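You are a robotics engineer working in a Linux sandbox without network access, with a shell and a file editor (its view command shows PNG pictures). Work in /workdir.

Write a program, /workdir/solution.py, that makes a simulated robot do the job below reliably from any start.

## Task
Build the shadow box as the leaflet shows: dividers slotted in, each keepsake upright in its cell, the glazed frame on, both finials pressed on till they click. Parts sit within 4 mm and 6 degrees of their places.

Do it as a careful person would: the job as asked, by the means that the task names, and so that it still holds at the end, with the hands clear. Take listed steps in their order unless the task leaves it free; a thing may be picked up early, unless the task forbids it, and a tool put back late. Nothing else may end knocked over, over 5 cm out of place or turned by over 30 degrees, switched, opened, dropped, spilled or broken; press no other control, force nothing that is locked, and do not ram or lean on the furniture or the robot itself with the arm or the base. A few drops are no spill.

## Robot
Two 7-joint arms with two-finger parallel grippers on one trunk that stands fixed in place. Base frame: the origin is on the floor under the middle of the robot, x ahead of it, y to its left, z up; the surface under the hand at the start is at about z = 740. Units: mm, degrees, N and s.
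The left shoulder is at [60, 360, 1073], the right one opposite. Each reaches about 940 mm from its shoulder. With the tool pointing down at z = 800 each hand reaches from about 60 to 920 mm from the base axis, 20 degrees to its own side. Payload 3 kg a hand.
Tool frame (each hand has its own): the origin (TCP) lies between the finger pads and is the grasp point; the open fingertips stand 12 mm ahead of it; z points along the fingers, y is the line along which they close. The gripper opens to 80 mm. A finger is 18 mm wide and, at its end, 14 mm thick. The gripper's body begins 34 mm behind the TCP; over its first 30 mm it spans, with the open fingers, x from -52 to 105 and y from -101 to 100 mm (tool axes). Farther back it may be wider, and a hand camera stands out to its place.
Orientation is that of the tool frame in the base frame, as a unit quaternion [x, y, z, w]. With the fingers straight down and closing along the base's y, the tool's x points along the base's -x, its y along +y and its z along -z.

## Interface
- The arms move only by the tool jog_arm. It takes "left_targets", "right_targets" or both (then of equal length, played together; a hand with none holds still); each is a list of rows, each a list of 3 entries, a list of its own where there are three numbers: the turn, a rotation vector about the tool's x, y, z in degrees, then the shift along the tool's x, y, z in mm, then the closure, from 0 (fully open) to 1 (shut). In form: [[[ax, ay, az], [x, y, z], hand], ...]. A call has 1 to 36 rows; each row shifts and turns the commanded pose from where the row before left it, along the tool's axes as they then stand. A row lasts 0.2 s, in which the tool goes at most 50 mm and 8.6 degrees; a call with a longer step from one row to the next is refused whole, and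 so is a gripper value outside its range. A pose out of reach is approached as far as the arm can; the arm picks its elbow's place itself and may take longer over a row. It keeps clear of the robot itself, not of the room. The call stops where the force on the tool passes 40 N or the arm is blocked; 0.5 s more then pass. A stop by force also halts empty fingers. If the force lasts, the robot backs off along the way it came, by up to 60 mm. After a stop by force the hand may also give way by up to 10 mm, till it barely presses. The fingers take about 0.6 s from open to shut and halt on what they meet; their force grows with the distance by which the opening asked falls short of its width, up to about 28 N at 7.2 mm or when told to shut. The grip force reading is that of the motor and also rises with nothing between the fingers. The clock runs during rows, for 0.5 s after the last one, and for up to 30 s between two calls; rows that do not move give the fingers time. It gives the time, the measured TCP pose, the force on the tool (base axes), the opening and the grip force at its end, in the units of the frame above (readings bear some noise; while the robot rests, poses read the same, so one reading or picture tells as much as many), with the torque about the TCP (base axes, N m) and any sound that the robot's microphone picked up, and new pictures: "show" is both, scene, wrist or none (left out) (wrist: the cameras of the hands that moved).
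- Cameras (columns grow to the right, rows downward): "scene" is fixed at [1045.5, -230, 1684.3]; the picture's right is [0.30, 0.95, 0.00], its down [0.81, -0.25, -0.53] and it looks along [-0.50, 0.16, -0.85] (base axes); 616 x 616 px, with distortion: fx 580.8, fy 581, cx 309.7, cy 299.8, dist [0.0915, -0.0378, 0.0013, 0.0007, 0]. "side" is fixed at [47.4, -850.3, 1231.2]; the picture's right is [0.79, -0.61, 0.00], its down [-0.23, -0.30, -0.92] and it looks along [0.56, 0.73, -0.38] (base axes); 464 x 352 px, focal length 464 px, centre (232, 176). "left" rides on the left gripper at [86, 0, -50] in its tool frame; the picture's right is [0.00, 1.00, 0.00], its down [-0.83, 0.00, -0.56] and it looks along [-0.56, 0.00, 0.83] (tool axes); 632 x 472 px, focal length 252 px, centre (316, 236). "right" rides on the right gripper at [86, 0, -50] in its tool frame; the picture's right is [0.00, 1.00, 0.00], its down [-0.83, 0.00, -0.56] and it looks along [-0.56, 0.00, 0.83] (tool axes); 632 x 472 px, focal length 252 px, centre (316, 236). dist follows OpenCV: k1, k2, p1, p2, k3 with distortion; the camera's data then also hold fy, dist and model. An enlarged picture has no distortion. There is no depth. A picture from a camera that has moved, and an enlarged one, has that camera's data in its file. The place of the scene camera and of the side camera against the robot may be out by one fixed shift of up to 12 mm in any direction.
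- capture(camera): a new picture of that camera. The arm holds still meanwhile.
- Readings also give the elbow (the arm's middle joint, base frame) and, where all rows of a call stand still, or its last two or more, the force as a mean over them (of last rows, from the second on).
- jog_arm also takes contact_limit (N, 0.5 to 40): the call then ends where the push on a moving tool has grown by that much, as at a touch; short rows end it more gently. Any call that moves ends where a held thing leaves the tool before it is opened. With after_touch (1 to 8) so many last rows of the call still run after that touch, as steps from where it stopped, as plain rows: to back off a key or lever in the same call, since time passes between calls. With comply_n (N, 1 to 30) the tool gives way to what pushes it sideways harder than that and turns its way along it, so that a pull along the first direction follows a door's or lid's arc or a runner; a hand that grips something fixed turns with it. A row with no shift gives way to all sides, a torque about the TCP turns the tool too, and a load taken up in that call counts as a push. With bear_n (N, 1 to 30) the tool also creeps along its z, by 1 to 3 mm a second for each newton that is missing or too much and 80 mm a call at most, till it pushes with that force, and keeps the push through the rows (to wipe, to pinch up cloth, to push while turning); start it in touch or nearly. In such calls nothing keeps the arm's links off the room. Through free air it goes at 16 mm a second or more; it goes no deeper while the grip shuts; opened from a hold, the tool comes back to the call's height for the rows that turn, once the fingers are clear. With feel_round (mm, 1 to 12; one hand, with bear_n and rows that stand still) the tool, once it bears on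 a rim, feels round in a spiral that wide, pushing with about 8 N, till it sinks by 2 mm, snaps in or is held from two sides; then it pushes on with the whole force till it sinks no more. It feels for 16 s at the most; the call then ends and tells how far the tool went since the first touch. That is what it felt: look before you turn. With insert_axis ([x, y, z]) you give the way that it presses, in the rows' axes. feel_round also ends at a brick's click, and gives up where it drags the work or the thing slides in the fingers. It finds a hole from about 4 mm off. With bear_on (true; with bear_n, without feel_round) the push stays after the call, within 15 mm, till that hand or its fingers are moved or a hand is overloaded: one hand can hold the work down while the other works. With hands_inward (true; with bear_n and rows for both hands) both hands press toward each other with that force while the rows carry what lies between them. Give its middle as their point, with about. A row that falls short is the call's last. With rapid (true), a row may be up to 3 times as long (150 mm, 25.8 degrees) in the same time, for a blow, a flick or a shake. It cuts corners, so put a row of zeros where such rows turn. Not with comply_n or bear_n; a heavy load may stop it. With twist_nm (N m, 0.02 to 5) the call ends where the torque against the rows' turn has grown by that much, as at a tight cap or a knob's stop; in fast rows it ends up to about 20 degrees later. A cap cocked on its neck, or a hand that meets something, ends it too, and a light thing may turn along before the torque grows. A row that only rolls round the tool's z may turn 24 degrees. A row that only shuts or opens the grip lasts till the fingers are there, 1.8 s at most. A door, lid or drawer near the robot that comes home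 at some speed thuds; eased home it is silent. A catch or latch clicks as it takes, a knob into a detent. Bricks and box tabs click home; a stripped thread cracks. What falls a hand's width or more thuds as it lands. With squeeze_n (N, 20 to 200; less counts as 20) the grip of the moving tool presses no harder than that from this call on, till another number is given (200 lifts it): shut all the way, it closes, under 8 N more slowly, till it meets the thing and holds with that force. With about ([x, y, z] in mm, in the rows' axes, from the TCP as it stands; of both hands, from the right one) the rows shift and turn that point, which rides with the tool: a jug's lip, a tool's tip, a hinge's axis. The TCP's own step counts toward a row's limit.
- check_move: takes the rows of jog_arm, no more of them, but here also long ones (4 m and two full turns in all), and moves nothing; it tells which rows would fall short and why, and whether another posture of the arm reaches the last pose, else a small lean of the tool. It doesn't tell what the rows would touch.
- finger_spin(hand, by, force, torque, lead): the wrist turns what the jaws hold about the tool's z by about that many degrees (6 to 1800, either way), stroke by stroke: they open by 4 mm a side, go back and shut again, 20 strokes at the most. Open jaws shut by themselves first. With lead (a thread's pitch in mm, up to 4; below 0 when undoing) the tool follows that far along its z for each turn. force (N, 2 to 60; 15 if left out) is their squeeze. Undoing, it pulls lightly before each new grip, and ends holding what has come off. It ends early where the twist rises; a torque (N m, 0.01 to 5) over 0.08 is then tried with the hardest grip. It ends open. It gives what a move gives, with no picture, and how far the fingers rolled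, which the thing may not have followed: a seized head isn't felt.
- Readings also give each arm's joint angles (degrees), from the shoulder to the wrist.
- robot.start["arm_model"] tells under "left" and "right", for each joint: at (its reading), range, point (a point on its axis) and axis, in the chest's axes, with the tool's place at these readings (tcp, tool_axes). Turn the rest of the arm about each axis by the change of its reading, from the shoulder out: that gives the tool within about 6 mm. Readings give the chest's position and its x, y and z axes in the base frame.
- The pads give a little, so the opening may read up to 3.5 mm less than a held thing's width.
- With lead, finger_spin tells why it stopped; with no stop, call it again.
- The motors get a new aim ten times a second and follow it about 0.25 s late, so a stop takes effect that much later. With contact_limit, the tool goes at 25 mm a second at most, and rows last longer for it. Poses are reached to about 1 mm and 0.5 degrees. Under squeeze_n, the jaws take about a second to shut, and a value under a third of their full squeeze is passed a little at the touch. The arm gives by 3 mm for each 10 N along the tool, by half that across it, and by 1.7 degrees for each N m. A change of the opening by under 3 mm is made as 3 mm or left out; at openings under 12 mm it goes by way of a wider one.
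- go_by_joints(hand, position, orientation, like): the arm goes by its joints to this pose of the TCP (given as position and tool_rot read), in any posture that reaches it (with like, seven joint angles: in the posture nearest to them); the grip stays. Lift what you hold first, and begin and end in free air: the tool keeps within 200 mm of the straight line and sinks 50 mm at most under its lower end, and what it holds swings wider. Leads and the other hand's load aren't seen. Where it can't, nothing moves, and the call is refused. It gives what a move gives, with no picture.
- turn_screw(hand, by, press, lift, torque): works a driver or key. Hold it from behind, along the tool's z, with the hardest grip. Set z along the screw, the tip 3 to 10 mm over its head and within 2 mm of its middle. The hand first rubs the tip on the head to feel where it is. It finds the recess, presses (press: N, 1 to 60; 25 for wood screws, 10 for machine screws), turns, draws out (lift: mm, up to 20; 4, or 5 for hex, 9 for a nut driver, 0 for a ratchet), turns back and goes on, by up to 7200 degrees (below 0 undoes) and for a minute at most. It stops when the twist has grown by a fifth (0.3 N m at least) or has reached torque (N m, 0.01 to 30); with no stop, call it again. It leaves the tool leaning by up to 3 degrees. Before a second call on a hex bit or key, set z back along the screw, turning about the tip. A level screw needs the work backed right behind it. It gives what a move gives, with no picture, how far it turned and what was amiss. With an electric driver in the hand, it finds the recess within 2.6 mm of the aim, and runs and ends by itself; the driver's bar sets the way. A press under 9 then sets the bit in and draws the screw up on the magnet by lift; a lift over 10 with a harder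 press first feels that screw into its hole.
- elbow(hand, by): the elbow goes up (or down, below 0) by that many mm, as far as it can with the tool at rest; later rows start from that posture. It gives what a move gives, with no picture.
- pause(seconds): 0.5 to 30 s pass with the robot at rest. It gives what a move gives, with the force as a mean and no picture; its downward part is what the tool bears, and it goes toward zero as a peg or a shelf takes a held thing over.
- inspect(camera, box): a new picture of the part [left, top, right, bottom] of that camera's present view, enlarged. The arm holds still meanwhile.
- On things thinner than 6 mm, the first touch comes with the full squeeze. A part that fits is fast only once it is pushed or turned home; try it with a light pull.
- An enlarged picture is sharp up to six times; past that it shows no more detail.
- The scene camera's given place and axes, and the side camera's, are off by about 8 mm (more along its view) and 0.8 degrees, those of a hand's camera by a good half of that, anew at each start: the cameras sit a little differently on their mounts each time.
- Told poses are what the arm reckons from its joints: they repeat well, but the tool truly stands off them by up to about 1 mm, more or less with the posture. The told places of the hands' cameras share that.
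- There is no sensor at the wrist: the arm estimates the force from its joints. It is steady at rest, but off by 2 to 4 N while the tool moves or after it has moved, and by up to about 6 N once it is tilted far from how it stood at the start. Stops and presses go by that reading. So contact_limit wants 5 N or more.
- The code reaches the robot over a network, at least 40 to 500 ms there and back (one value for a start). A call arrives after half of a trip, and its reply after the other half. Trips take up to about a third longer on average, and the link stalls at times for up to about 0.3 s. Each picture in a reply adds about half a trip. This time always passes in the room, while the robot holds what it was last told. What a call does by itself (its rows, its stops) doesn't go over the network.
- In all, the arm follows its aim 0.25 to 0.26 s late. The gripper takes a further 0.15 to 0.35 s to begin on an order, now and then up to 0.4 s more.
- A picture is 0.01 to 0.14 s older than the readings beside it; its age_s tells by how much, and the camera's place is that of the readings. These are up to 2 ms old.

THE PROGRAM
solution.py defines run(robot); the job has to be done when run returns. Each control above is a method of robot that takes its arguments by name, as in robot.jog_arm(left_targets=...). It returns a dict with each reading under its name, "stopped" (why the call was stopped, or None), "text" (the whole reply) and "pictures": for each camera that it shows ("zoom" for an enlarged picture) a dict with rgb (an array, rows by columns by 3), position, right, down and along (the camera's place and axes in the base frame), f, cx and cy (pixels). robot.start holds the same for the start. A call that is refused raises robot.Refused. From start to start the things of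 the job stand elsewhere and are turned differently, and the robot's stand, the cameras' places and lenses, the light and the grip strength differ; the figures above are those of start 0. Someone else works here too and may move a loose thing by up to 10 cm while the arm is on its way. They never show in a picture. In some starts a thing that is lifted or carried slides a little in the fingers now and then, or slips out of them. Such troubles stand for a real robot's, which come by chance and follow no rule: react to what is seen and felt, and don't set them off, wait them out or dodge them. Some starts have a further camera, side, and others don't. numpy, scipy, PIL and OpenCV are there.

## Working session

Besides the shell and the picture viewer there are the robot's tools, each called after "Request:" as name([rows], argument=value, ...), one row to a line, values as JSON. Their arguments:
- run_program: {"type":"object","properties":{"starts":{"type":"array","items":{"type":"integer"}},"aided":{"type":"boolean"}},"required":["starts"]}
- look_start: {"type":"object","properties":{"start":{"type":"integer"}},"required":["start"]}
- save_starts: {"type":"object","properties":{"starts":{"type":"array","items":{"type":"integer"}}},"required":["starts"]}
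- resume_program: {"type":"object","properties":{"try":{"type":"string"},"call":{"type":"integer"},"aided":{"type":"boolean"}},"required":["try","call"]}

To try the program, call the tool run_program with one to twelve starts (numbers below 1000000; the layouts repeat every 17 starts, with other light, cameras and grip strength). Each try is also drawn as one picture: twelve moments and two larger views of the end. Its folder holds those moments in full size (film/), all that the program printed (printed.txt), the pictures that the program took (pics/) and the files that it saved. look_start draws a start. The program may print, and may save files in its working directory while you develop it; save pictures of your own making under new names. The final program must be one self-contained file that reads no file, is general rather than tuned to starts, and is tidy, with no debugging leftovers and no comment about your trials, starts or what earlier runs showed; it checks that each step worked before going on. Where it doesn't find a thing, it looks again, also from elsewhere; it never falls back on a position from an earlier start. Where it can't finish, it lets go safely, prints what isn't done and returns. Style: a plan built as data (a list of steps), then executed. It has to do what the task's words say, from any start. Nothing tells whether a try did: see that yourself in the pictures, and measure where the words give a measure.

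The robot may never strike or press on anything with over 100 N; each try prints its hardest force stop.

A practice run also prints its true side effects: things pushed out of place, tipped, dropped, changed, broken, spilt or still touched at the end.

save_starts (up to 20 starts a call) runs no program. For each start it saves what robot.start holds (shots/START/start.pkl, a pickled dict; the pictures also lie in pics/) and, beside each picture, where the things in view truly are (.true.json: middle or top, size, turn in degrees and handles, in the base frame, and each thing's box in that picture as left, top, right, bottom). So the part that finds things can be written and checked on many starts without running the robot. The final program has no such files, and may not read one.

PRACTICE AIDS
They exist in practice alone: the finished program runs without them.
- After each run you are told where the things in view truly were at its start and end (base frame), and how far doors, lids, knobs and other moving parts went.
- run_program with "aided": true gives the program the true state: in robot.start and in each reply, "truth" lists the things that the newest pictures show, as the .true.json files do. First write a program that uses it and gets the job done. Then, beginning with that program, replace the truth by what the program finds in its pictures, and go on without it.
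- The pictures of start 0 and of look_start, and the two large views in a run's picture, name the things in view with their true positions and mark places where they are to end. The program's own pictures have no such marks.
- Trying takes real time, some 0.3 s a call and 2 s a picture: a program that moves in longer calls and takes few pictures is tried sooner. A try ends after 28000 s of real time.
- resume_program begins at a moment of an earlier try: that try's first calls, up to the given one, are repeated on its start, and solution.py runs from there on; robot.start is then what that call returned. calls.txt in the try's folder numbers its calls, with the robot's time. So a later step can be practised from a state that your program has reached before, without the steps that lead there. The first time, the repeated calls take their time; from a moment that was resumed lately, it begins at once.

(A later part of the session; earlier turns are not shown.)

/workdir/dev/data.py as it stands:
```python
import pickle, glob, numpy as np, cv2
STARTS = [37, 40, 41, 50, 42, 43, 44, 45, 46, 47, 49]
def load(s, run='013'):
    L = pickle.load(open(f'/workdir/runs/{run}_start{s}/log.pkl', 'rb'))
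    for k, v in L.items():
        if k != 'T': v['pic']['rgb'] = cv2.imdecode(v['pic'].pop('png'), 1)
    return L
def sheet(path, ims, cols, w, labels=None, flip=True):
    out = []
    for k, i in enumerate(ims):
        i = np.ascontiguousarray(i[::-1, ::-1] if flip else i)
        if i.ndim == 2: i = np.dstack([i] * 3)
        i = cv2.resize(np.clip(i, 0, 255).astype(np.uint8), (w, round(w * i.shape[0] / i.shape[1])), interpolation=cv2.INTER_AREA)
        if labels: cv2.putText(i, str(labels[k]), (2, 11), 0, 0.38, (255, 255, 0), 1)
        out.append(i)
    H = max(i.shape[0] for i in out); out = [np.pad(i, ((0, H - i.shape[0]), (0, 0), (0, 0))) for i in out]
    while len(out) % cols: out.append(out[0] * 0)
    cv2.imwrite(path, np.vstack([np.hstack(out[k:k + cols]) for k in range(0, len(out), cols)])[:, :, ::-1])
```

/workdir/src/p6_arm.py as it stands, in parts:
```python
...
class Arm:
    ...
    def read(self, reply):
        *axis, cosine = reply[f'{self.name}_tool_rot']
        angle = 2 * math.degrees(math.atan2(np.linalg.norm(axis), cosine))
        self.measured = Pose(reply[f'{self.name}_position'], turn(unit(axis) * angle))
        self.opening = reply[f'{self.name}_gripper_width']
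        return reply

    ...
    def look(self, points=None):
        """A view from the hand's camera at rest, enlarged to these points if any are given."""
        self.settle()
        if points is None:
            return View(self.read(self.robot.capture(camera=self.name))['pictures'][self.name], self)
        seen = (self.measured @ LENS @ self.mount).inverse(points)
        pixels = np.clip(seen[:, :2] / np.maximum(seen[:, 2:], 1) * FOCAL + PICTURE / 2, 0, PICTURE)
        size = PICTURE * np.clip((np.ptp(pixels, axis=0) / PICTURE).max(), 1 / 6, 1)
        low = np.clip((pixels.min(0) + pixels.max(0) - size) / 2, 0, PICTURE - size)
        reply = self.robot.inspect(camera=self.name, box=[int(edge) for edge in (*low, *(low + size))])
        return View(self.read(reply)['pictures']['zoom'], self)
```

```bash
        self.travel(arm, pick.shifted(back * over))
        self.align(arm, arm.aim)
        self.check_unmoved(thing, arm)
        self.go(arm, arm.aim.shifted(-back * over), pace=6, contact_limit=TOUCH)
        arm.grip(0)
        arm.settle()
        if abs(arm.opening - transfer.grip.width + 1.2) > 3.5:
            arm.grip(transfer.opening)
            raise Setback(f'the fingers missed the {thing.kind.name}')
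        short = pick.inverse(arm.measured.p) * (1, 0, 1)
        arm.held, arm.in_hand = thing, (transfer.grip.pose @ Pose(short)).inverse
        self.origin, self.held_width = arm.measured, arm.opening
        self.go(arm, arm.aim.shifted(Z * 20), pace=8)

    def check_unmoved(self, thing, arm):
        kind = thing.kind
        if isinstance(kind, Round):
            patch, = self.patches(thing, [arm.look(thing.middle + SPHERE * 34)], 6)
            pose = climb([patch], thing.pose, (2, 2, 0, 0, 0))
            patch.learn(pose, 1.5)
            there = patch.likeness(pose) > 0.8
        else:
            pose, quality = fit_edges(kind, thing.pose, [arm.look()], 5, (2, 2, 0.01, 0.01, 0.01, 1))
            there = quality > 0.2
        if not there or np.linalg.norm(pose.p - thing.pose.p) > 4:
            raise Setback(f'the {kind.name} has been moved')

    def carry(self, arm, goal):
        self.travel(arm, goal, pace=30, spin=6)
        if arm.opening < self.held_width - 3:
            raise Setback(f'the {arm.held.kind.name} slipped')

    def check_case(self, arm):
        case = self.scene.case
        pose, quality = fit_edges(CASE, case.pose, [arm.look()], 5, (1, 1, 0.01, 0.01, 0.01, 0.5))
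        if quality > 0.25 and np.linalg.norm(pose.p - case.pose.p) < 3:
            self.scene.move_case(pose)

    def set_down(self, arm, put, transfer):
        kind = arm.held.kind
        above = {FRAME: 22, FINIAL: 10}.get(kind, 32 - transfer.drop)
        self.go(arm, self.aloft(arm, put))
        self.align(arm, put.shifted(Z * above))
        arm.move(arm.aim.shifted(-Z * (above + 1)), pace=4, contact_limit=TOUCH)
        self.release(arm, transfer.grip.width + Planner.RELEASE)

    def release(self, arm, opening):
        thing = arm.held
        thing.pose = arm.measured @ arm.in_hand
        arm.grip(opening)
        arm.settle()
        arm.held = None
        self.go(arm, arm.aim.shifted(Z * 30), pace=10)

    def let_go(self):
        """Put back what a hand still holds, and lift the hands clear."""
        for arm in self.arms:
            if arm.held and arm.opening > self.held_width - 3:
                arm.move(self.aloft(arm, arm.aim), self.aloft(arm, self.origin), pace=30)
                arm.move(self.origin, pace=4, contact_limit=TOUCH)
                self.release(arm, self.held_width + 8)
            elif arm.held:
                arm.held.pose = Pose(arm.measured.p).at_height(MAT_Z)
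                arm.held = None
            arm.move(self.aloft(arm, arm.aim))


def run(robot):
    builder, done = Builder(robot), 0
    try:
        builder.get_bearings()
        for step in PLAN:
            builder.carry_out(step)
            done += 1
    except (Setback, robot.Refused) as trouble:
        print(f'Stopped: {trouble}. Not done:', '; '.join(map(str, PLAN[done:])))
    builder.let_go()
    for arm in builder.arms:
        builder.park(arm)
E
cat > dev/log.py <<'E'


# ================================================================ DEV ONLY
import pickle, time, traceback, functools
np.set_printoptions(suppress=True, precision=1, linewidth=200)
_F = None; _T = {}; _N = [0, 0.0]; _V = []; _SUM = []
def _log(*a): print(f'[{_N[0]}]', *a, file=_F, flush=True)
def _P(p): return 'None' if p is None else f'{p.p} yaw {p.yaw:.1f} tilt {p.tilt:.1f}'
class _Robot:
    def __init__(s, r): s._r = r; s.start = r.start; s.Refused = r.Refused; s._note(r.start)
    def _note(s, r):
        if r.get('truth'): _T['now'] = r['truth']
    def __getattr__(s, n):
        def f(**k):
            r = getattr(s._r, n)(**k); _N[0] += 1; s._note(r)
            extra = [l[:200] for l in r['text'].split('\n') if not l.startswith(('left_', 'right_', 'chest', 'time_s', 'stops so')) and 'joints allow' not in l and l.strip()]
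            if n == 'jog_arm':
                h = 'left' if 'left_targets' in k else 'right'; o = {a: b for a, b in k.items() if 'targets' not in a}
                if extra or o: _log('      jog', h, o, r[h + '_position'], 'F', r[h + '_ft_force'], 'w', r[h + '_gripper_width'], extra)
            elif n == 'check_move' and any('short' in x for x in r): _log('      check', r['text'][:160].replace('\n', ' '))
            return r
        return f
_KEY = {'ink bottle': 'bottle', 'watch face': 'watch', 'cotton reel': 'reel', 'china knob': 'knob', 'glazed frame': 'frame', 'long divider': 'teal', 'short divider': 'yellow'}
def _truth(kind, pose):
    ts = [t for t in _T.get('now', []) if _KEY.get(kind.name, kind.name) in t['name']]
    if not ts or pose is None: return ''
    m = pose(kind.middle if kind is not CASE else (0, 9.5, 26.5)); t = min(ts, key=lambda t: np.linalg.norm(m - t['centre']))
    return f"ERR {m - t['centre']} true tilt {t['tilt']} yaw {t['yaw']}"
def _wrap(owner, name, after=None, before=None):
    old = owner[name] if isinstance(owner, dict) else getattr(owner, name)
    def new(*a, **k):
        if before: before(*a, **k)
        r = old(*a, **k)
        if after: after(r, *a, **k)
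        return r
    if isinstance(owner, dict): owner[name] = new
    else: setattr(owner, name, new)
def _vinit(r, v, picture, arm):
    p = dict(picture); p['png'] = cv2.imencode('.png', p.pop('rgb'))[1]; v.n = _N[0]
    v.rec = dict(pic=p, n=_N[0], hand=arm.name, tool=(v.tool.p, v.tool.R), opening=v.opening, load=v.load, truth=_T.get('now')); _V.append(v.rec)
_wrap(View, '__init__', _vinit)
_wrap(Setback, '__init__', lambda r, s, *a: (_log('  SETBACK', *a), _SUM.append(f'{_N[0]}:{str(a[0])[:45]}')))
_wrap(globals(), 'calibrate', lambda r, arm, *a: _log('  calibrate', arm.name, _P(r[0]), f'q {r[1]:.2f}', r[2].p))
_FITS = []
def _fe(r, kind, pose, views, reach, *a):
    _log('    edges', kind.name, [v.n for v in views], 'shift', r[0].p - pose.p, f'{r[0].yaw - pose.yaw:.2f} tilt {r[0].tilt:.1f} q {r[1]:.2f}', _truth(kind, r[0]))
    _FITS.append(dict(kind=kind.name, start=(pose.p, pose.R), end=(r[0].p, r[0].R), views=[v.n for v in views], reach=reach))
_wrap(globals(), 'fit_edges', _fe)
def _fr(r, patches, pose, reach):
    kind = patches[0].kind
    _log('    round', kind.name, [p.view.n for p in patches], 'shift', r(kind.middle) - pose(kind.middle), f'tilt {r.tilt:.0f} like', np.array([p.likeness(r) for p in patches]), _truth(kind, r))
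    _FITS.append(dict(kind=kind.name, start=(pose.p, pose.R), end=(r.p, r.R), views=[p.view.n for p in patches], reach=reach, known=[(t.kind.name, t.pose.p, t.pose.R) for t in _T['b'].scene.known()]))
_wrap(globals(), 'fit_round', _fr)
_wrap(Surveyor, '__init__', lambda r, s, *a: _T.__setitem__('b', s))
_wrap(Surveyor, 'assign', lambda r, s, t, *a: _log('  assign', t.kind.name, r, _P(t.pose)))
_wrap(Surveyor, 'examine', lambda r, s, t, *a, **k: _log('  examined', t.kind.name, _P(t.pose), _truth(t.kind, t.pose)))
_wrap(Builder, 'misplacement', lambda r, s, t, p: _log('  misplacement', np.array(r)))
def _state(s):
    return dict(arms={a.name: (a.mount.p, a.mount.R, a.white_balance) for a in s.arms}, mat=s.scene.mat and (s.scene.mat.p, s.scene.mat.R),
                things=[[q and (q.p, q.R) for q in (t.pose, t.place)] for t in (s.scene.case, s.scene.rack, *s.scene.parts)])
_STATES = {}
def _step(s, step): _log('STEP', PLAN.index(step), step); _STATES[PLAN.index(step)] = (_N[0], _state(s))
_wrap(Builder, 'carry_out', before=_step)
_wrap(Builder, 'pick_up', lambda r, s, t, tr: _log('  picked', f'w {tr.arm.opening}', 'short', tr.arm.in_hand.inverse.p - tr.grip.pose.p),
      lambda s, t, tr: _log('  transfer', tr.arm.name, f'cost {tr.cost:.1f} open {tr.opening} drop {tr.drop}', 'grip', tr.grip.pose.p, 'pick', tr.pick.p, tr.arm.attitude(tr.pick), 'put', tr.put.p, tr.arm.attitude(tr.put)))
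_wrap(Builder, 'align', lambda r, s, arm, g: _log('    align', arm.measured.p - g.p, (arm.attitude(arm.measured) - arm.attitude(g)).round(2).tolist(), 'aim', arm.aim.p - g.p))
_run = run
RESUME = None
#RESUME#
def run(robot):
    global _F, PLAN
    _F = open('log.txt', 'w'); t0 = time.time()
    if RESUME:
        first, n, st = pickle.loads(RESUME); _N[0] = n
        def bearings(s):
            for a in s.arms: a.mount = Pose(*st['arms'][a.name][:2]); a.white_balance = st['arms'][a.name][2]
            s.scene.mat = Pose(*st['mat'])
            for t, (p, q) in zip((s.scene.case, s.scene.rack, *s.scene.parts), st['things']): t.pose, t.place = p and Pose(*p), q and Pose(*q)
        Surveyor.get_bearings = bearings; old = Builder.carry_out
        Builder.carry_out = lambda s, step: old(s, step) if first <= PLAN.index(step) <= LAST else None
    try: _run(_Robot(robot))
    except Exception: _log(traceback.format_exc()); print(traceback.format_exc()[-600:])
    finally:
        pickle.dump(dict(views=_V, fits=_FITS, states=_STATES, end=_state(_T['b'])), open('log.pkl', 'wb'))
        print(f'{time.time() - t0:.0f}s cpu {time.process_time():.0f}s', '; '.join(_SUM)[:500])
E
cat > dev/mk.py <<'E'
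"""mk.py [final] | [run first last]: assemble solution.py"""
import sys, glob, pickle
s = ''.join(open(n).read() for n in sorted(glob.glob('/workdir/src/p*.py')))
if sys.argv[1:] != ['final']:
    d = open('/workdir/dev/log.py').read()
    if len(sys.argv) > 2:
        first = int(sys.argv[2]); n, st = pickle.load(open(f'/workdir/runs/{sys.argv[1]}/log.pkl', 'rb'))['states'][first]
        d = d.replace('#RESUME#', f'RESUME = {pickle.dumps((first, n, st))!r}; LAST = {sys.argv[3] if len(sys.argv) > 3 else 99}'); print('resume at call', n)
    s += d
open('/workdir/solution.py', 'w').write(s); compile(s, 'solution.py', 'exec')
E
python dev/mk.py && python -c "import solution"; head -c 600 runs/014_start12/calls.txt
```

```text
1 1.7 s jog_arm
2 1.9 s check_move
3 6.1 s jog_arm
4 7.3 s jog_arm
5 14.4 s jog_arm
6 16.0 s jog_arm
7 16.3 s check_move
8 18.2 s jog_arm
9 19.4 s jog_arm
10 26.4 s jog_arm
11 27.9 s jog_arm
12 28.2 s check_move
13 29.7 s jog_arm
14 30.9 s jog_arm
15 37.9 s jog_arm
16 39.5 s jog_arm
17 39.8 s check_move
18 41.1 s jog_arm
19 42.3 s jog_arm
20 48.1 s jog_arm
21 49.4 s jog_arm
22 49.7 s check_move
23 51.2 s jog_arm
24 52.4 s jog_arm
25 57.0 s jog_arm
26 58.3 s jog_arm
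27 58.6 s check_move
28 63.8 s jog_arm
29 65.0 s jog_arm
30 72.1 s jog_arm
31 73.6 s jog_arm
32 73.9 s check_move
33 75.3 s jog_ar
```

Request:
run_program(starts=[1], aided=true)

```text
start 1: the program ran to its end; ended at 8 s after 6 calls; force stops 0; side effects: none; picture: runs/015_start1/film.png
truly, at the start (base frame, mm): shadow box case middle [599.0, 0.0, 774.0], turned -90.0 degrees; long teal divider middle [594.0, 270.0, 766.0], turned -90.0 degrees; short yellow divider middle [662.0, 270.0, 766.0], turned -90.0 degrees; long teal divider middle [628.0, 270.0, 766.0], turned -90.0 degrees; short yellow divider middle [696.0, 270.0, 766.0], turned -90.0 degrees; red cotton reel middle [440.0, -70.0, 760.0], turned -90.0 degrees; white watch face middle [478.0, 160.0, 753.0], turned -177.0 degrees; tiny green ink bottle middle [465.0, 394.0, 760.0], turned -85.0 degrees; orange toadstool middle [467.0, 349.0, 761.0], turned -180.0 degrees; pink cast rose middle [450.0, -300.0, 757.0], turned -153.0 degrees; blue thimble middle [389.0, 28.0, 759.0], turned -169.0 degrees; gold cog middle [378.0, -136.0, 752.0], turned -122.0 degrees; purple china knob middle [404.0, -210.0, 759.0], turned -6.0 degrees; small brown nest middle [402.0, 116.0, 760.0], turned 145.0 degrees; glazed gold frame middle [610.0, -275.0, 754.0], turned -90.0 degrees; black finial middle [453.0, 17.0, 756.0], turned -131.0 degrees
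truly, at the end (base frame, mm): shadow box case middle [599.0, 0.0, 774.0], turned -90.0 degrees; long teal divider middle [594.0, 270.0, 766.0], turned -90.0 degrees; short yellow divider middle [662.0, 270.0, 766.0], turned -90.0 degrees; long teal divider middle [628.0, 270.0, 766.0], turned -90.0 degrees; short yellow divider middle [696.0, 270.0, 766.0], turned -90.0 degrees; red cotton reel middle [440.0, -70.0, 760.0], turned -90.0 degrees; white watch face middle [478.0, 160.0, 753.0], turned -177.0 degrees; tiny green ink bottle middle [465.0, 394.0, 760.0], turned -85.0 degrees; orange toadstool middle [467.0, 349.0, 761.0], turned -180.0 degrees; pink cast rose middle [450.0, -300.0, 757.0], turned -153.0 degrees; blue thimble middle [389.0, 28.0, 759.0], turned -169.0 degrees; gold cog middle [378.0, -136.0, 752.0], turned -122.0 degrees; purple china knob middle [404.0, -210.0, 759.0], turned -6.0 degrees; small brown nest middle [402.0, 116.0, 760.0], turned 145.0 degrees; glazed gold frame middle [610.0, -275.0, 754.0], turned -90.0 degrees; black finial middle [453.0, 17.0, 756.0], turned -131.0 degrees
hift)
  File "solution.py", line 1052, in find_mat
    views += self.views(arm, poses)
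             ~~~~~~~~~~^^^^^^^^^^^^
  File "solution.py", line 1006, in views
    views.append(arm.look(points))
                 ~~~~~~~~^^^^^^^^
  File "solution.py", line 745, in look
    return View(self.read(self.robot.capture(camera=self.name))['pictures'][self.name], self)
                ~~~~~~~~~^^^^^^^^^^^^^^^^^^^^^^^^^^^^^^^^^^^^^^
  File "solution.py", line 677, in read
    *axis, cosine = reply[f'{self.name}_tool_rot']
                    ~~~~~^^^^^^^^^^^^^^^^^^^^^^^^^
KeyError: 'left_tool_rot'

5s cpu 0s
```

```bash
cd /workdir; python - <<'E'
s=open('src/p6_arm.py').read()
s=s.replace("self.read(self.robot.capture(camera=self.name))['pictures']","self.robot.capture(camera=self.name)['pictures']").replace("self.read(reply)['pictures']","reply['pictures']")
open('src/p6_arm.py','w').write(s)
E
wc -l src/*; python dev/mk.py
```

```text
   15 src/p0_head.py
   83 src/p1_geometry.py
  200 src/p2_things.py
  175 src/p3_vision.py
  104 src/p4_round.py
   72 src/p5_search.py
  102 src/p6_arm.py
  172 src/p7_scene.py
  253 src/p8_looking.py
  206 src/p9_build.py
 1382 total
```

Request:
run_program(starts=[1], aided=true)

```text
start 1: the program ran to its end; ended at 1245 s after 1169 calls; force stops 0; side effects: none; picture: runs/016_start1/film.png
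truly, at the start (base frame, mm): shadow box case middle [599.0, 0.0, 774.0], turned -90.0 degrees; long teal divider middle [594.0, 270.0, 766.0], turned -90.0 degrees; short yellow divider middle [662.0, 270.0, 766.0], turned -90.0 degrees; long teal divider middle [628.0, 270.0, 766.0], turned -90.0 degrees; short yellow divider middle [696.0, 270.0, 766.0], turned -90.0 degrees; red cotton reel middle [440.0, -70.0, 760.0], turned -90.0 degrees; white watch face middle [478.0, 160.0, 753.0], turned -177.0 degrees; tiny green ink bottle middle [465.0, 394.0, 760.0], turned -85.0 degrees; orange toadstool middle [467.0, 349.0, 761.0], turned -180.0 degrees; pink cast rose middle [450.0, -300.0, 757.0], turned -153.0 degrees; blue thimble middle [389.0, 28.0, 759.0], turned -169.0 degrees; gold cog middle [378.0, -136.0, 752.0], turned -122.0 degrees; purple china knob middle [404.0, -210.0, 759.0], turned -6.0 degrees; small brown nest middle [402.0, 116.0, 760.0], turned 145.0 degrees; glazed gold frame middle [610.0, -275.0, 754.0], turned -90.0 degrees; black finial middle [453.0, 17.0, 756.0], turned -131.0 degrees
truly, at the end (base frame, mm): shadow box case middle [600.0, 0.0, 774.0], turned -90.0 degrees; long teal divider middle [619.0, 0.0, 767.0], turned -90.0 degrees; short yellow divider middle [590.0, -33.0, 767.0], turned 0.0 degrees; long teal divider middle [561.0, 0.0, 768.0], turned -90.0 degrees; short yellow divider middle [589.0, 33.0, 767.0], turned 0.0 degrees; red cotton reel middle [648.0, 66.0, 766.0], turned -120.0 degrees; white watch face middle [648.0, 0.0, 759.0], turned -176.0 degrees; tiny green ink bottle middle [648.0, -66.0, 766.0], turned -130.0 degrees; orange toadstool middle [590.0, 66.0, 767.0], turned 150.0 degrees;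 pink cast rose middle [589.0, 2.0, 763.0], turned -153.0 degrees; blue thimble middle [590.0, -66.0, 765.0], turned 147.0 degrees; gold cog middle [378.0, -136.0, 752.0], turned -122.0 degrees; purple china knob middle [543.0, -18.0, 769.0], turned 15.0 degrees; small brown nest middle [531.0, -66.0, 766.0], turned 145.0 degrees; glazed gold frame middle [610.0, -275.0, 754.0], turned -90.0 degrees; black finial middle [453.0, 17.0, 756.0], turned -131.0 degrees
Stopped: no hand can get at the china knob. Not done: china knob at (0, -58) in the case; cog at (-66, -58) in the case; glazed frame at (0, 0) in the case; finial at (103, 0) in the case; finial at (-103, 0) in the case
991s cpu 68s 542:the cotton reel has been moved; 1045:no hand can get at the china knob; 1062:no hand can get at the china knob; 1078:no hand can get at the china knob; 1095:no hand can get at the china knob; 1111:no hand can get at the china knob; 1128:no hand can get at the china knob; 1146:no hand can get at the china knob; 1164:no hand can get at the china knob; 1166:no hand can get at the china knob
```

```bash
cd /workdir; cut -c1-210 runs/016_start1/log.txt | head -75; awk '{print $4}' runs/016_start1/calls.txt | sort | uniq -c
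```

```text
[43]   calibrate right [591.1   0.2 747.7] yaw 90.1 tilt 0.0 q 0.87 [1.3 0.9 4.1]
[43]   calibrate right [578.1   9.8 748.1] yaw -180.0 tilt 0.0 q 0.28 [ 1.5 -0.7  5.4]
[64]   calibrate left [590.1   0.3 747.7] yaw 90.3 tilt 0.0 q 0.84 [ 2.   3.7 -2.4]
[64]   calibrate left [597.1   2.9 748. ] yaw 179.8 tilt 0.0 q 0.26 [ 5.5 -5.   7.4]
[64]     edges mat [6, 10, 16, 20] shift [5.8 5.2 0. ] 0.21 tilt 0.0 q 0.56 
[113]   assign glazed frame True [ 609.7 -272.8  748. ] yaw 90.0 tilt 0.0
[113]   assign long divider True [593.7 269.2 753. ] yaw 90.0 tilt 0.0
[113]   assign long divider True [629.7 271.2 753. ] yaw 90.0 tilt 0.0
[113]   assign short divider True [695.7 269.2 753. ] yaw 90.0 tilt 0.0
[113]   assign short divider True [661.7 269.2 753. ] yaw 90.0 tilt 0.0
[113]   assign ink bottle True [463.7 393.2 746. ] yaw 0.0 tilt 0.0
[113]   assign watch face True [479.7 159.2 746. ] yaw 0.0 tilt 0.0
[113]   assign cotton reel True [441.7 -68.8 746. ] yaw 0.0 tilt 0.0
[113]   assign thimble True [391.7  27.2 746. ] yaw 0.0 tilt 0.0
[113]   assign rose True [ 451.7 -302.8  746. ] yaw 0.0 tilt 0.0
[113]   assign toadstool True [467.7 349.2 746. ] yaw 0.0 tilt 0.0
[113]   assign nest True [403.7 115.2 746. ] yaw 0.0 tilt 0.0
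[113]   assign china knob True [ 405.7 -212.8  746. ] yaw 0.0 tilt 0.0
[113]   assign cog True [ 381.7 -136.8  746. ] yaw 0.0 tilt 0.0
[113]   assign finial True [453.7  17.2 746. ] yaw 0.0 tilt 0.0
[113]   assign finial True [405.7 -50.8 746. ] yaw 0.0 tilt 0.0
[113] STEP 0 long divider at (0, 29) in the case
[123]     edges long divider [119, 123] shift [ 0.1 -0.3 -0. ] 0.31 tilt 0.0 q 0.82 ERR [-0.1 -1.1  0.5] true tilt 0 yaw -90.0
[123]   examined long divider [593.9 268.9 753. ] yaw 90.3 tilt 0.0 ERR [-0.1 -1.1  0.5] true tilt 0 yaw -90.0
[123]   misplacement [269.6   1.    0. ]
[124]   transfer left cost 7.6 open 18 drop 0 grip [ 0.  0. 25.] pick [593.9 268.9 778. ] [ -0.    0.    0.  -89.7] put [619.1   0.5 779. ] [  0.   -0.    0.  -89.7]
[134]     align [ 0.3  0.1 -0.2] [-0.0, 0.16, 0.0, 0.1] aim [ 0.5  0.3 -0.5]
[136]     edges long divider [136] shift [ 0.4  0.1 -0. ] -0.07 tilt 0.0 q 0.74 ERR [ 0.2 -1.1  0.5] true tilt 0 yaw -90.0
[137]       jog left {'contact_limit': 7} [594.5, 269.1, 777.7] F [-0.3, 0.3, 0.6] w 17.6 []
[140]   picked w 3.6 short [-0.1  0.  -0.5]
[144]     edges case [144] shift [-0.1 -0.  -0. ] 0.05 tilt 0.0 q 0.69 ERR [0.5 0.3 0.5] true tilt 0 yaw -90.0
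[154]     align [ 0.3 -0.2  0.4] [-0.0, 0.16, 0.0, -0.02] aim [-0.2  0.8 -0.3]
[155]       jog left {'contact_limit': 7} [619.0, -0.6, 790.8] F [0.3, -2.6, 1.3] w 3.6 ["stopped in row 8 (left hand): the force on the tool changed by as much as was asked; the commanded pose now lies on the 
[159]       check right hand would fall short: row 4, 5 (row 4: the arm would meet the other arm; short by 148.0 mm and 28.0 degrees; no clear posture reaches the last pose from 
[169]     edges long divider [164, 169] shift [0.  4.7 0. ] -0.28 tilt 0.5 q 0.45 ERR [ 0.1  2.  -1.2] true tilt 8 yaw -90.0
[169]   examined long divider [619.1   4.1 766.3] yaw -90.0 tilt 0.5 ERR [ 0.1  2.  -1.2] true tilt 8 yaw -90.0
[169]   misplacement [ 3.7 12.9  0.5]
[170]   transfer left cost 3.6 open 18 drop 0 grip [ 0.  0. 25.] pick [619.    4.  791.3] [  0.3  -0.3   0.  -90. ] put [619.    0.5 779. ] [  0.   -0.    0.  -89.7]
[181]     align [ 0.8 -0.  -0.2] [-0.0, 0.16, 0.0, -0.21] aim [ 0.4 -2.2  0.2]
[183]     edges long divider [183] shift [-0.4 -1.2 -0. ] 0.40 tilt 0.5 q 0.72 ERR [-0.3  0.9 -1.2] true tilt 8 yaw -90.0
[184]       jog left {'contact_limit': 7} [619.0, 3.1, 791.5] F [1.3, -0.2, 0.9] w 18.0 []
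[187]   picked w 3.6 short [ 0.8  0.  -0.3]
[191]     edges case [191] shift [-0.1  0.4 -0. ] 0.02 tilt 0.0 q 0.57 ERR [-0.6  0.7  0.5] true tilt 0 yaw -90.0
[201]     align [ 0.5 -0.3 -0.6] [-0.16, -0.16, 0.0, -0.2] aim [-0.1 -1.8 -0.4]
[202]       jog left {'contact_limit': 7} [618.9, 0.8, 777.8] F [0.9, 1.5, 4.1] w 3.6 []
[216]     edges long divider [211, 216] shift [-0.1 -3.4  0. ] 0.29 tilt 0.6 q 0.57 ERR [-0.1 -0.9 -0.4] true tilt 0 yaw -90.0
[216]   examined long divider [618.9  -2.1 753.1] yaw -89.5 tilt 0.6 ERR [-0.1 -0.9 -0.4] true tilt 0 yaw -90.0
[216]   misplacement [2.9 1.8 0.6]
[216] STEP 1 long divider at (0, -29) in the case
[227]     edges long divider [222, 227] shift [-1.4 -2.4 -0. ] 0.51 tilt 0.0 q 0.69 ERR [ 0.4 -1.2  0.5] true tilt 0 yaw -90.0
[227]   examined long divider [628.4 268.8 753. ] yaw 90.5 tilt 0.0 ERR [ 0.4 -1.2  0.5] true tilt 0 yaw -90.0
[227]   misplacement [276.8   1.    0. ]
[228]   transfer left cost 3.6 open 18 drop 0 grip [ 0.  0. 25.] pick [628.4 268.8 778. ] [ -0.    0.    0.  -89.5] put [560.9   0.5 779. ] [  0.   -0.    0.  -89.6]
[238]     align [-0.3  0.2 -0.4] [-0.0, 0.49, 0.0, 0.14] aim [-0.5 -1.9  1.6]
[241]     edges long divider [241] shift [ 0.2  0.1 -0. ] -0.09 tilt 0.0 q 0.74 ERR [ 0.5 -1.1  0.5] true tilt 0 yaw -90.0
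[242]       jog left {'contact_limit': 7} [628.3, 268.8, 777.9] F [0.6, -1.8, 2.1] w 18.0 []
[245]   picked w 3.4 short [0.1 0.  0. ]
[250]     edges case [250] shift [-0.5 -0.3 -0. ] -0.04 tilt 0.0 q 0.56 ERR [-1.1  0.4  0.5] true tilt 0 yaw -90.0
[260]     align [-0.4 -0.7  0.4] [-0.08, -0.08, 0.0, -0.01] aim [-0.1 -2.2  0.7]
[261]       jog left {'contact_limit': 7} [560.8, -0.5, 779.1] F [0.6, -0.7, 2.0] w 3.4 []
[265]       check right hand would fall short: row 4, 5 (row 4: the arm would meet the other arm; short by 149.0 mm and 29.0 degrees; no clear posture reaches the last pose from 
[276]     edges long divider [271, 276] shift [ 0.5 -0.8  0. ] 0.11 tilt 0.1 q 0.70 ERR [ 0.3 -2.2  0.6] true tilt 0 yaw -90.0
[276]   examined long divider [561.3  -1.2 754.1] yaw -89.7 tilt 0.1 ERR [ 0.3 -2.2  0.6] true tilt 0 yaw -90.0
[276]   misplacement [1.7 0.2 0.1]
[276] STEP 2 short divider at (33, 0) in the case
[287]     edges short divider [282, 287] shift [ 0.4 -0.1 -0. ] 0.56 tilt 0.0 q 0.61 ERR [ 0.2 -0.8  0.5] true tilt 0 yaw -90.0
[287]   examined short divider [662.2 269.2 753. ] yaw 90.6 tilt 0.0 ERR [ 0.2 -0.8  0.5] true tilt 0 yaw -90.0
[287]   misplacement [422.8   1.    0. ]
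[288]   transfer left cost 3.3 open 18 drop 0 grip [ 0.  0. 25.] pick [662.2 269.2 778. ] [  0.    0.   -0.  -89.4] put [589.6 -32.6 779. ] [ 0.  -0.   0.   0.3]
[298]     align [0.5 0.3 0.2] [-0.0, 0.16, 0.0, 0.42] aim [-0.2 -1.7  1.6]
[300]     edges short divider [300] shift [ 0.3  0.7 -0. ] -0.11 tilt 0.0 q 0.75 ERR [ 0.5 -0.1  0.5] true tilt 0 yaw -90.0
[301]       jog left {'contact_limit': 7} [662.7, 269.4, 777.9] F [0.7, -3.1, -0.3] w 18.4 []
[304]   picked w 3.6 short [ 0.2 -0.  -0.1]
[309]     edges case [309] shift [ 0.5  0.  -0. ] -0.03 tilt 0.0 q 0.58 ERR [-0.6  0.4  0.5] true tilt 0 yaw -90.0
[318]     align [0.6 0.2 0.5] [0.23, -0.57, 0.0, 0.04] aim [ 0.1 -1.8  1. ]
     44 capture
    100 check_move
    111 inspect
    378 jog_arm
    536 pause
```

```bash
cd /workdir; awk '/STEP 11/{f=1} f' runs/016_start1/log.txt | cut -c1-250 | head -24; grep -E "misplacement" runs/016_start1/log.txt | tr -s ' ' | sed 's/misplacement//' | paste -sd' '; grep -B4 "has been moved" runs/016_start1/log.txt | cut -c1-200
```

```text
[898] STEP 11 china knob at (0, -58) in the case
[899]       check right hand would fall short: row 2, 3, 4 (row 2: the arm would meet the other arm; short by 143.0 mm and 0.0 degrees; another posture of the arm reaches the las
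[900]       check right hand would fall short: row 2, 3, 4 (row 2: the arm would meet the other arm; short by 143.0 mm and 0.0 degrees; another posture of the arm reaches the las
[901]       check left hand would fall short: row 4 (row 4: the arm would meet the other arm; short by 41.0 mm and 7.0 degrees; no clear posture reaches the last pose from here; 
[902]       check left hand would fall short: row 4 (row 4: the arm would meet the other arm; short by 41.0 mm and 7.0 degrees; no clear posture reaches the last pose from here; 
[903]       check right hand would fall short: row 3 (row 3: the arm would meet the other arm; short by 140.0 mm and 0.0 degrees; no clear posture reaches the last pose from here
[914]   assign china knob True [ 403.7 -210.8  746. ] yaw 0.0 tilt 0.0
[915]       check right hand would fall short: row 2, 3, 4 (row 2: the arm would meet the other arm; short by 54.0 mm and 8.0 degrees; no clear posture reaches the last pose from
[916]       check right hand would fall short: row 2, 3, 4 (row 2: the arm would meet the other arm; short by 101.0 mm and 14.0 degrees; another posture of the arm reaches the la
[917]       check left hand would fall short: row 4 (row 4: the arm would meet the other arm; short by 12.0 mm and 2.0 degrees; no clear posture reaches the last pose from here; 
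[918]       check left hand would fall short: row 3, 4 (row 3: the arm would meet the other arm; short by 4.0 mm and 1.0 degrees; another posture of the arm reaches the last pose
[919]       check right hand would fall short: row 3 (row 3: the arm would meet the other arm; short by 93.0 mm and 0.0 degrees; no clear posture reaches the last pose from here)
[930]   assign china knob False [ 403.7 -210.8  746. ] yaw 0.0 tilt 0.0
[931]       check right hand would fall short: row 3, 4, 5 (row 3: the arm would meet the other arm; short by 20.0 mm and 6.0 degrees; no clear posture reaches the last pose from
[932]       check left hand would fall short: row 4, 5 (row 4: the arm would meet the other arm; short by 41.0 mm and 7.0 degrees; another posture of the arm reaches the last pos
[981]   assign china knob False [ 403.7 -210.8  746. ] yaw 0.0 tilt 0.0
[996]     round china knob [987, 992, 996] shift [1.9 0.7 1.6] tilt 1 like [2.7 2.8 2.7] ERR [ 1.7 -0.1  0.1] true tilt 0 yaw -6.0
[996]   examined china knob [ 405.7 -210.1  747.7] yaw 0.0 tilt 0.0 ERR [ 1.7 -0.1  0.2] true tilt 0 yaw -6.0
[996]   misplacement [245.4   6.3   0. ]
[997]   transfer right cost 18.0 open 44 drop 18.0 grip [ 0.  0. 22.] pick [ 405.7 -210.1  769.7] [0. 0. 0. 0.] put [532.    0.3 794. ] [ 0.  -0.   0.   0.3]
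[1007]     align [ 0.  -0.4  0.2] [0.34, 0.11, -0.0, -0.23] aim [ 2.2  0.3 -1.5]
[1010]       jog right {'contact_limit': 7} [405.5, -209.9, 770.0] F [0.3, -0.3, 0.3] w 44.0 []
[1013]   picked w 28.6 short [-0.2  0.   0.4]
[1018]     edges case [1018] shift [ 1.3 -0.3 -0. ] -0.17 tilt 0.0 q 0.69 ERR [0.8 0.3 0.5] true tilt 0 yaw -90.0
[123]  [269.6 1. 0. ] [169]  [ 3.7 12.9 0.5] [216]  [2.9 1.8 0.6] [227]  [276.8 1. 0. ] [276]  [1.7 0.2 0.1] [287]  [422.8 1. 0. ] [333]  [1.7 0.4 0.3] [342]  [378.8 1. 0. ] [386]  [1.5 0.3 0.1] [397]  [494.9 6.3 0. ] [449]  [0.5 0.2 0. ] [463]  [233.2 6.6 0. ] [515]  [1. 0.9 0. ] [533]  [247.1 6.5 0. ] [590]  [226.1 6.5 0. ] [639]  [1.1 0.5 0. ] [654]  [221.6 6.6 0. ] [703]  [0.7 0.2 0. ] [719]  [330.8 6.6 0. ] [771]  [0.5 0.6 0. ] [787]  [308.2 5.9 0. ] [835]  [0.5 0.4 0. ] [848]  [224.1 6.4 0. ] [898]  [0.5 1.2 0. ] [996]  [245.4 6.3 0. ] [1045]  [23.8 1. 76.3] [1062]  [21.8 2.9 85.8] [1078]  [21.9 2.8 86.5] [1095]  [21.9 2.3 86.6] [1111]  [21.7 2.5 86.7] [1128]  [21.9 2.6 86.6] [1146]  [21.6 2.6 86.7] [1164]  [21.7 2.7 86.5]
[533]   examined cotton reel [440.6 -69.7 747.5] yaw 0.0 tilt 0.0 ERR [ 0.6  0.3 -0. ] true tilt 0 yaw -90.0
[533]   misplacement [247.1   6.5   0. ]
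[534]   transfer left cost 10.5 open 42 drop 0.0 grip [ 1.3  0.  30.6] pick [441.9 -69.7 778. ] [ 0.  8. -0.  0.] put [648.1  65.6 784.6] [  4.    7.   -0.  -29.7]
[540]     align [ 0.3 -0.1  0.1] [0.11, -0.09, 0.0, 0.11] aim [-1.  -2.1  0.8]
[542]   SETBACK the cotton reel has been moved
```

```bash
cd /workdir; awk -F'[][]' '$2>=1018 && $2<=1046' runs/016_start1/log.txt | cut -c1-330; grep -E "transfer" runs/016_start1/log.txt | cut -c1-60 | tail -9; grep "align" runs/016_start1/log.txt | tr -s ' ' | cut -c1-100 | tail -18; cat > dev/pv.py <<'E'
import sys,pickle,cv2; sys.path.insert(0,'dev')
from data import sheet
L=pickle.load(open(f'runs/{sys.argv[1]}/log.pkl','rb')); ns=[a for a in sys.argv[2:]]
vs=[v for v in L['views'] if any((int(a.split('-')[0])<=v['n']<=int(a.split('-')[-1])) for a in ns)]
sheet('view/a.png',[cv2.imdecode(v['pic']['png'],1) for v in vs],min(4,len(vs)),400,[f"{v['n']} {v['hand']}" for v in vs])
E
python dev/pv.py 016_start1 542 1009 1018-1045 164-169
```

```text
[1018]     edges case [1018] shift [ 1.3 -0.3 -0. ] -0.17 tilt 0.0 q 0.69 ERR [0.8 0.3 0.5] true tilt 0 yaw -90.0
[1024]     align [-0.1  0.   0.2] [-0.12, -0.0, 0.0, 0.12] aim [ 2.8  0.3 -2.8]
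[1025]       jog right {'contact_limit': 7} [533.2, 0.3, 793.4] F [-0.9, 0.5, 1.3] w 28.6 []
[1029]       check left hand would fall short: row 2, 3, 4 (row 2: the arm would meet the other arm; short by 82.0 mm and 0.0 degrees; no clear posture reaches the last pose from 
[1030]       check left hand would fall short: row 2, 3, 4 (row 2: the arm would meet the other arm; short by 82.0 mm and 0.0 degrees; no clear posture reaches the last pose from 
[1045]     round china knob [1036, 1041, 1045] shift [ 13. -20.   0.] tilt 76 like [2.1 2.2 2.3] ERR [ 3.4 -1.7 -4.5] true tilt 86 yaw 15.0
[1045]   examined china knob [542.7  -9.2 761.8] yaw -70.7 tilt 76.3 ERR [ 3.4 -1.7 -4.5] true tilt 86 yaw 15.0
[1045]   misplacement [23.8  1.  76.3]
[1045]   SETBACK no hand can get at the china knob
[398]   transfer left cost 2.7 open 29 drop 0.0 grip [ 0.   
[464]   transfer left cost 24.3 open 50 drop 24.0 grip [ 0. 
[534]   transfer left cost 10.5 open 42 drop 0.0 grip [ 1.3 
[591]   transfer left cost 9.5 open 42 drop 0.0 grip [ 1.3  
[655]   transfer left cost 4.2 open 33 drop 1.5 grip [ 0.  0
[720]   transfer right cost 24.0 open 48 drop 24.0 grip [ 0.
[788]   transfer left cost 18.9 open 47 drop 18.0 grip [ 0. 
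[849]   transfer left cost 1.3 open 30 drop 0.0 grip [ 0.  0
[997]   transfer right cost 18.0 open 44 drop 18.0 grip [ 0.
[371] align [-0.1 -0. -0.2] [-0.0, 0.23, 0.0, 0.09] aim [-1.1 -2.2 1.1]
[408] align [ 0. -0. 0.5] [-0.04, 0.11, 0.0, 0.03] aim [-1. -2.1 3. ]
[428] align [0.3 0. 0.6] [-0.0, 0.11, 0.0, 0.08] aim [-0.7 -2.2 1.9]
[475] align [0.1 0.4 0.1] [0.23, -0.23, 0.0, 0.0] aim [-0.8 -1.3 2.5]
[497] align [ 0.5 -0.3 -0.6] [0.46, 0.0, -0.0, -0.11] aim [-0.4 -1.6 1.1]
[540] align [ 0.3 -0.1 0.1] [0.11, -0.09, 0.0, 0.11] aim [-1. -2.1 0.8]
[598] align [ 0.3 -0.1 0.1] [-0.11, 0.14, 0.0, 0.0] aim [-0.6 -2.2 1.6]
[620] align [ 0.1 -0.1 0.1] [-0.22, 0.01, 0.0, 0.03] aim [-1. -1.7 2.2]
[664] align [ 0. -0.1 0.1] [-0.11, 0.46, 0.0, -0.34] aim [-0.7 -1.5 1.2]
[683] align [ 0.2 0. -0.4] [-0.47, 0.07, 0.0, -0.28] aim [-1.5 -2.3 0.5]
[729] align [ 0.1 -0.7 0.4] [0.0, -0.11, 0.0, 0.11] aim [ 1.2 -0.2 -1.3]
[751] align [-0.3 0. 0.7] [0.23, -0.11, 0.0, -0.06] aim [ 1.7 -0. -2.2]
[798] align [0.1 0.6 0.2] [0.11, -0.11, 0.0, 0.23] aim [-0.4 -1.6 2.4]
[816] align [ 0.1 -0.1 0.2] [0.11, -0.03, 0.0, 0.18] aim [-1.1 -2. 1.4]
[858] align [0.3 0.8 0. ] [0.46, -0.11, 0.0, 0.23] aim [-0.6 -1.1 0.6]
[877] align [-0.2 0.5 -0.3] [-0.34, -0.0, 0.0, 0.17] aim [-1. -1.8 0.5]
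[1007] align [ 0. -0.4 0.2] [0.34, 0.11, -0.0, -0.23] aim [ 2.2 0.3 -1.5]
[1024] align [-0.1 0. 0.2] [-0.12, -0.0, 0.0, 0.12] aim [ 2.8 0.3 -2.8]
```

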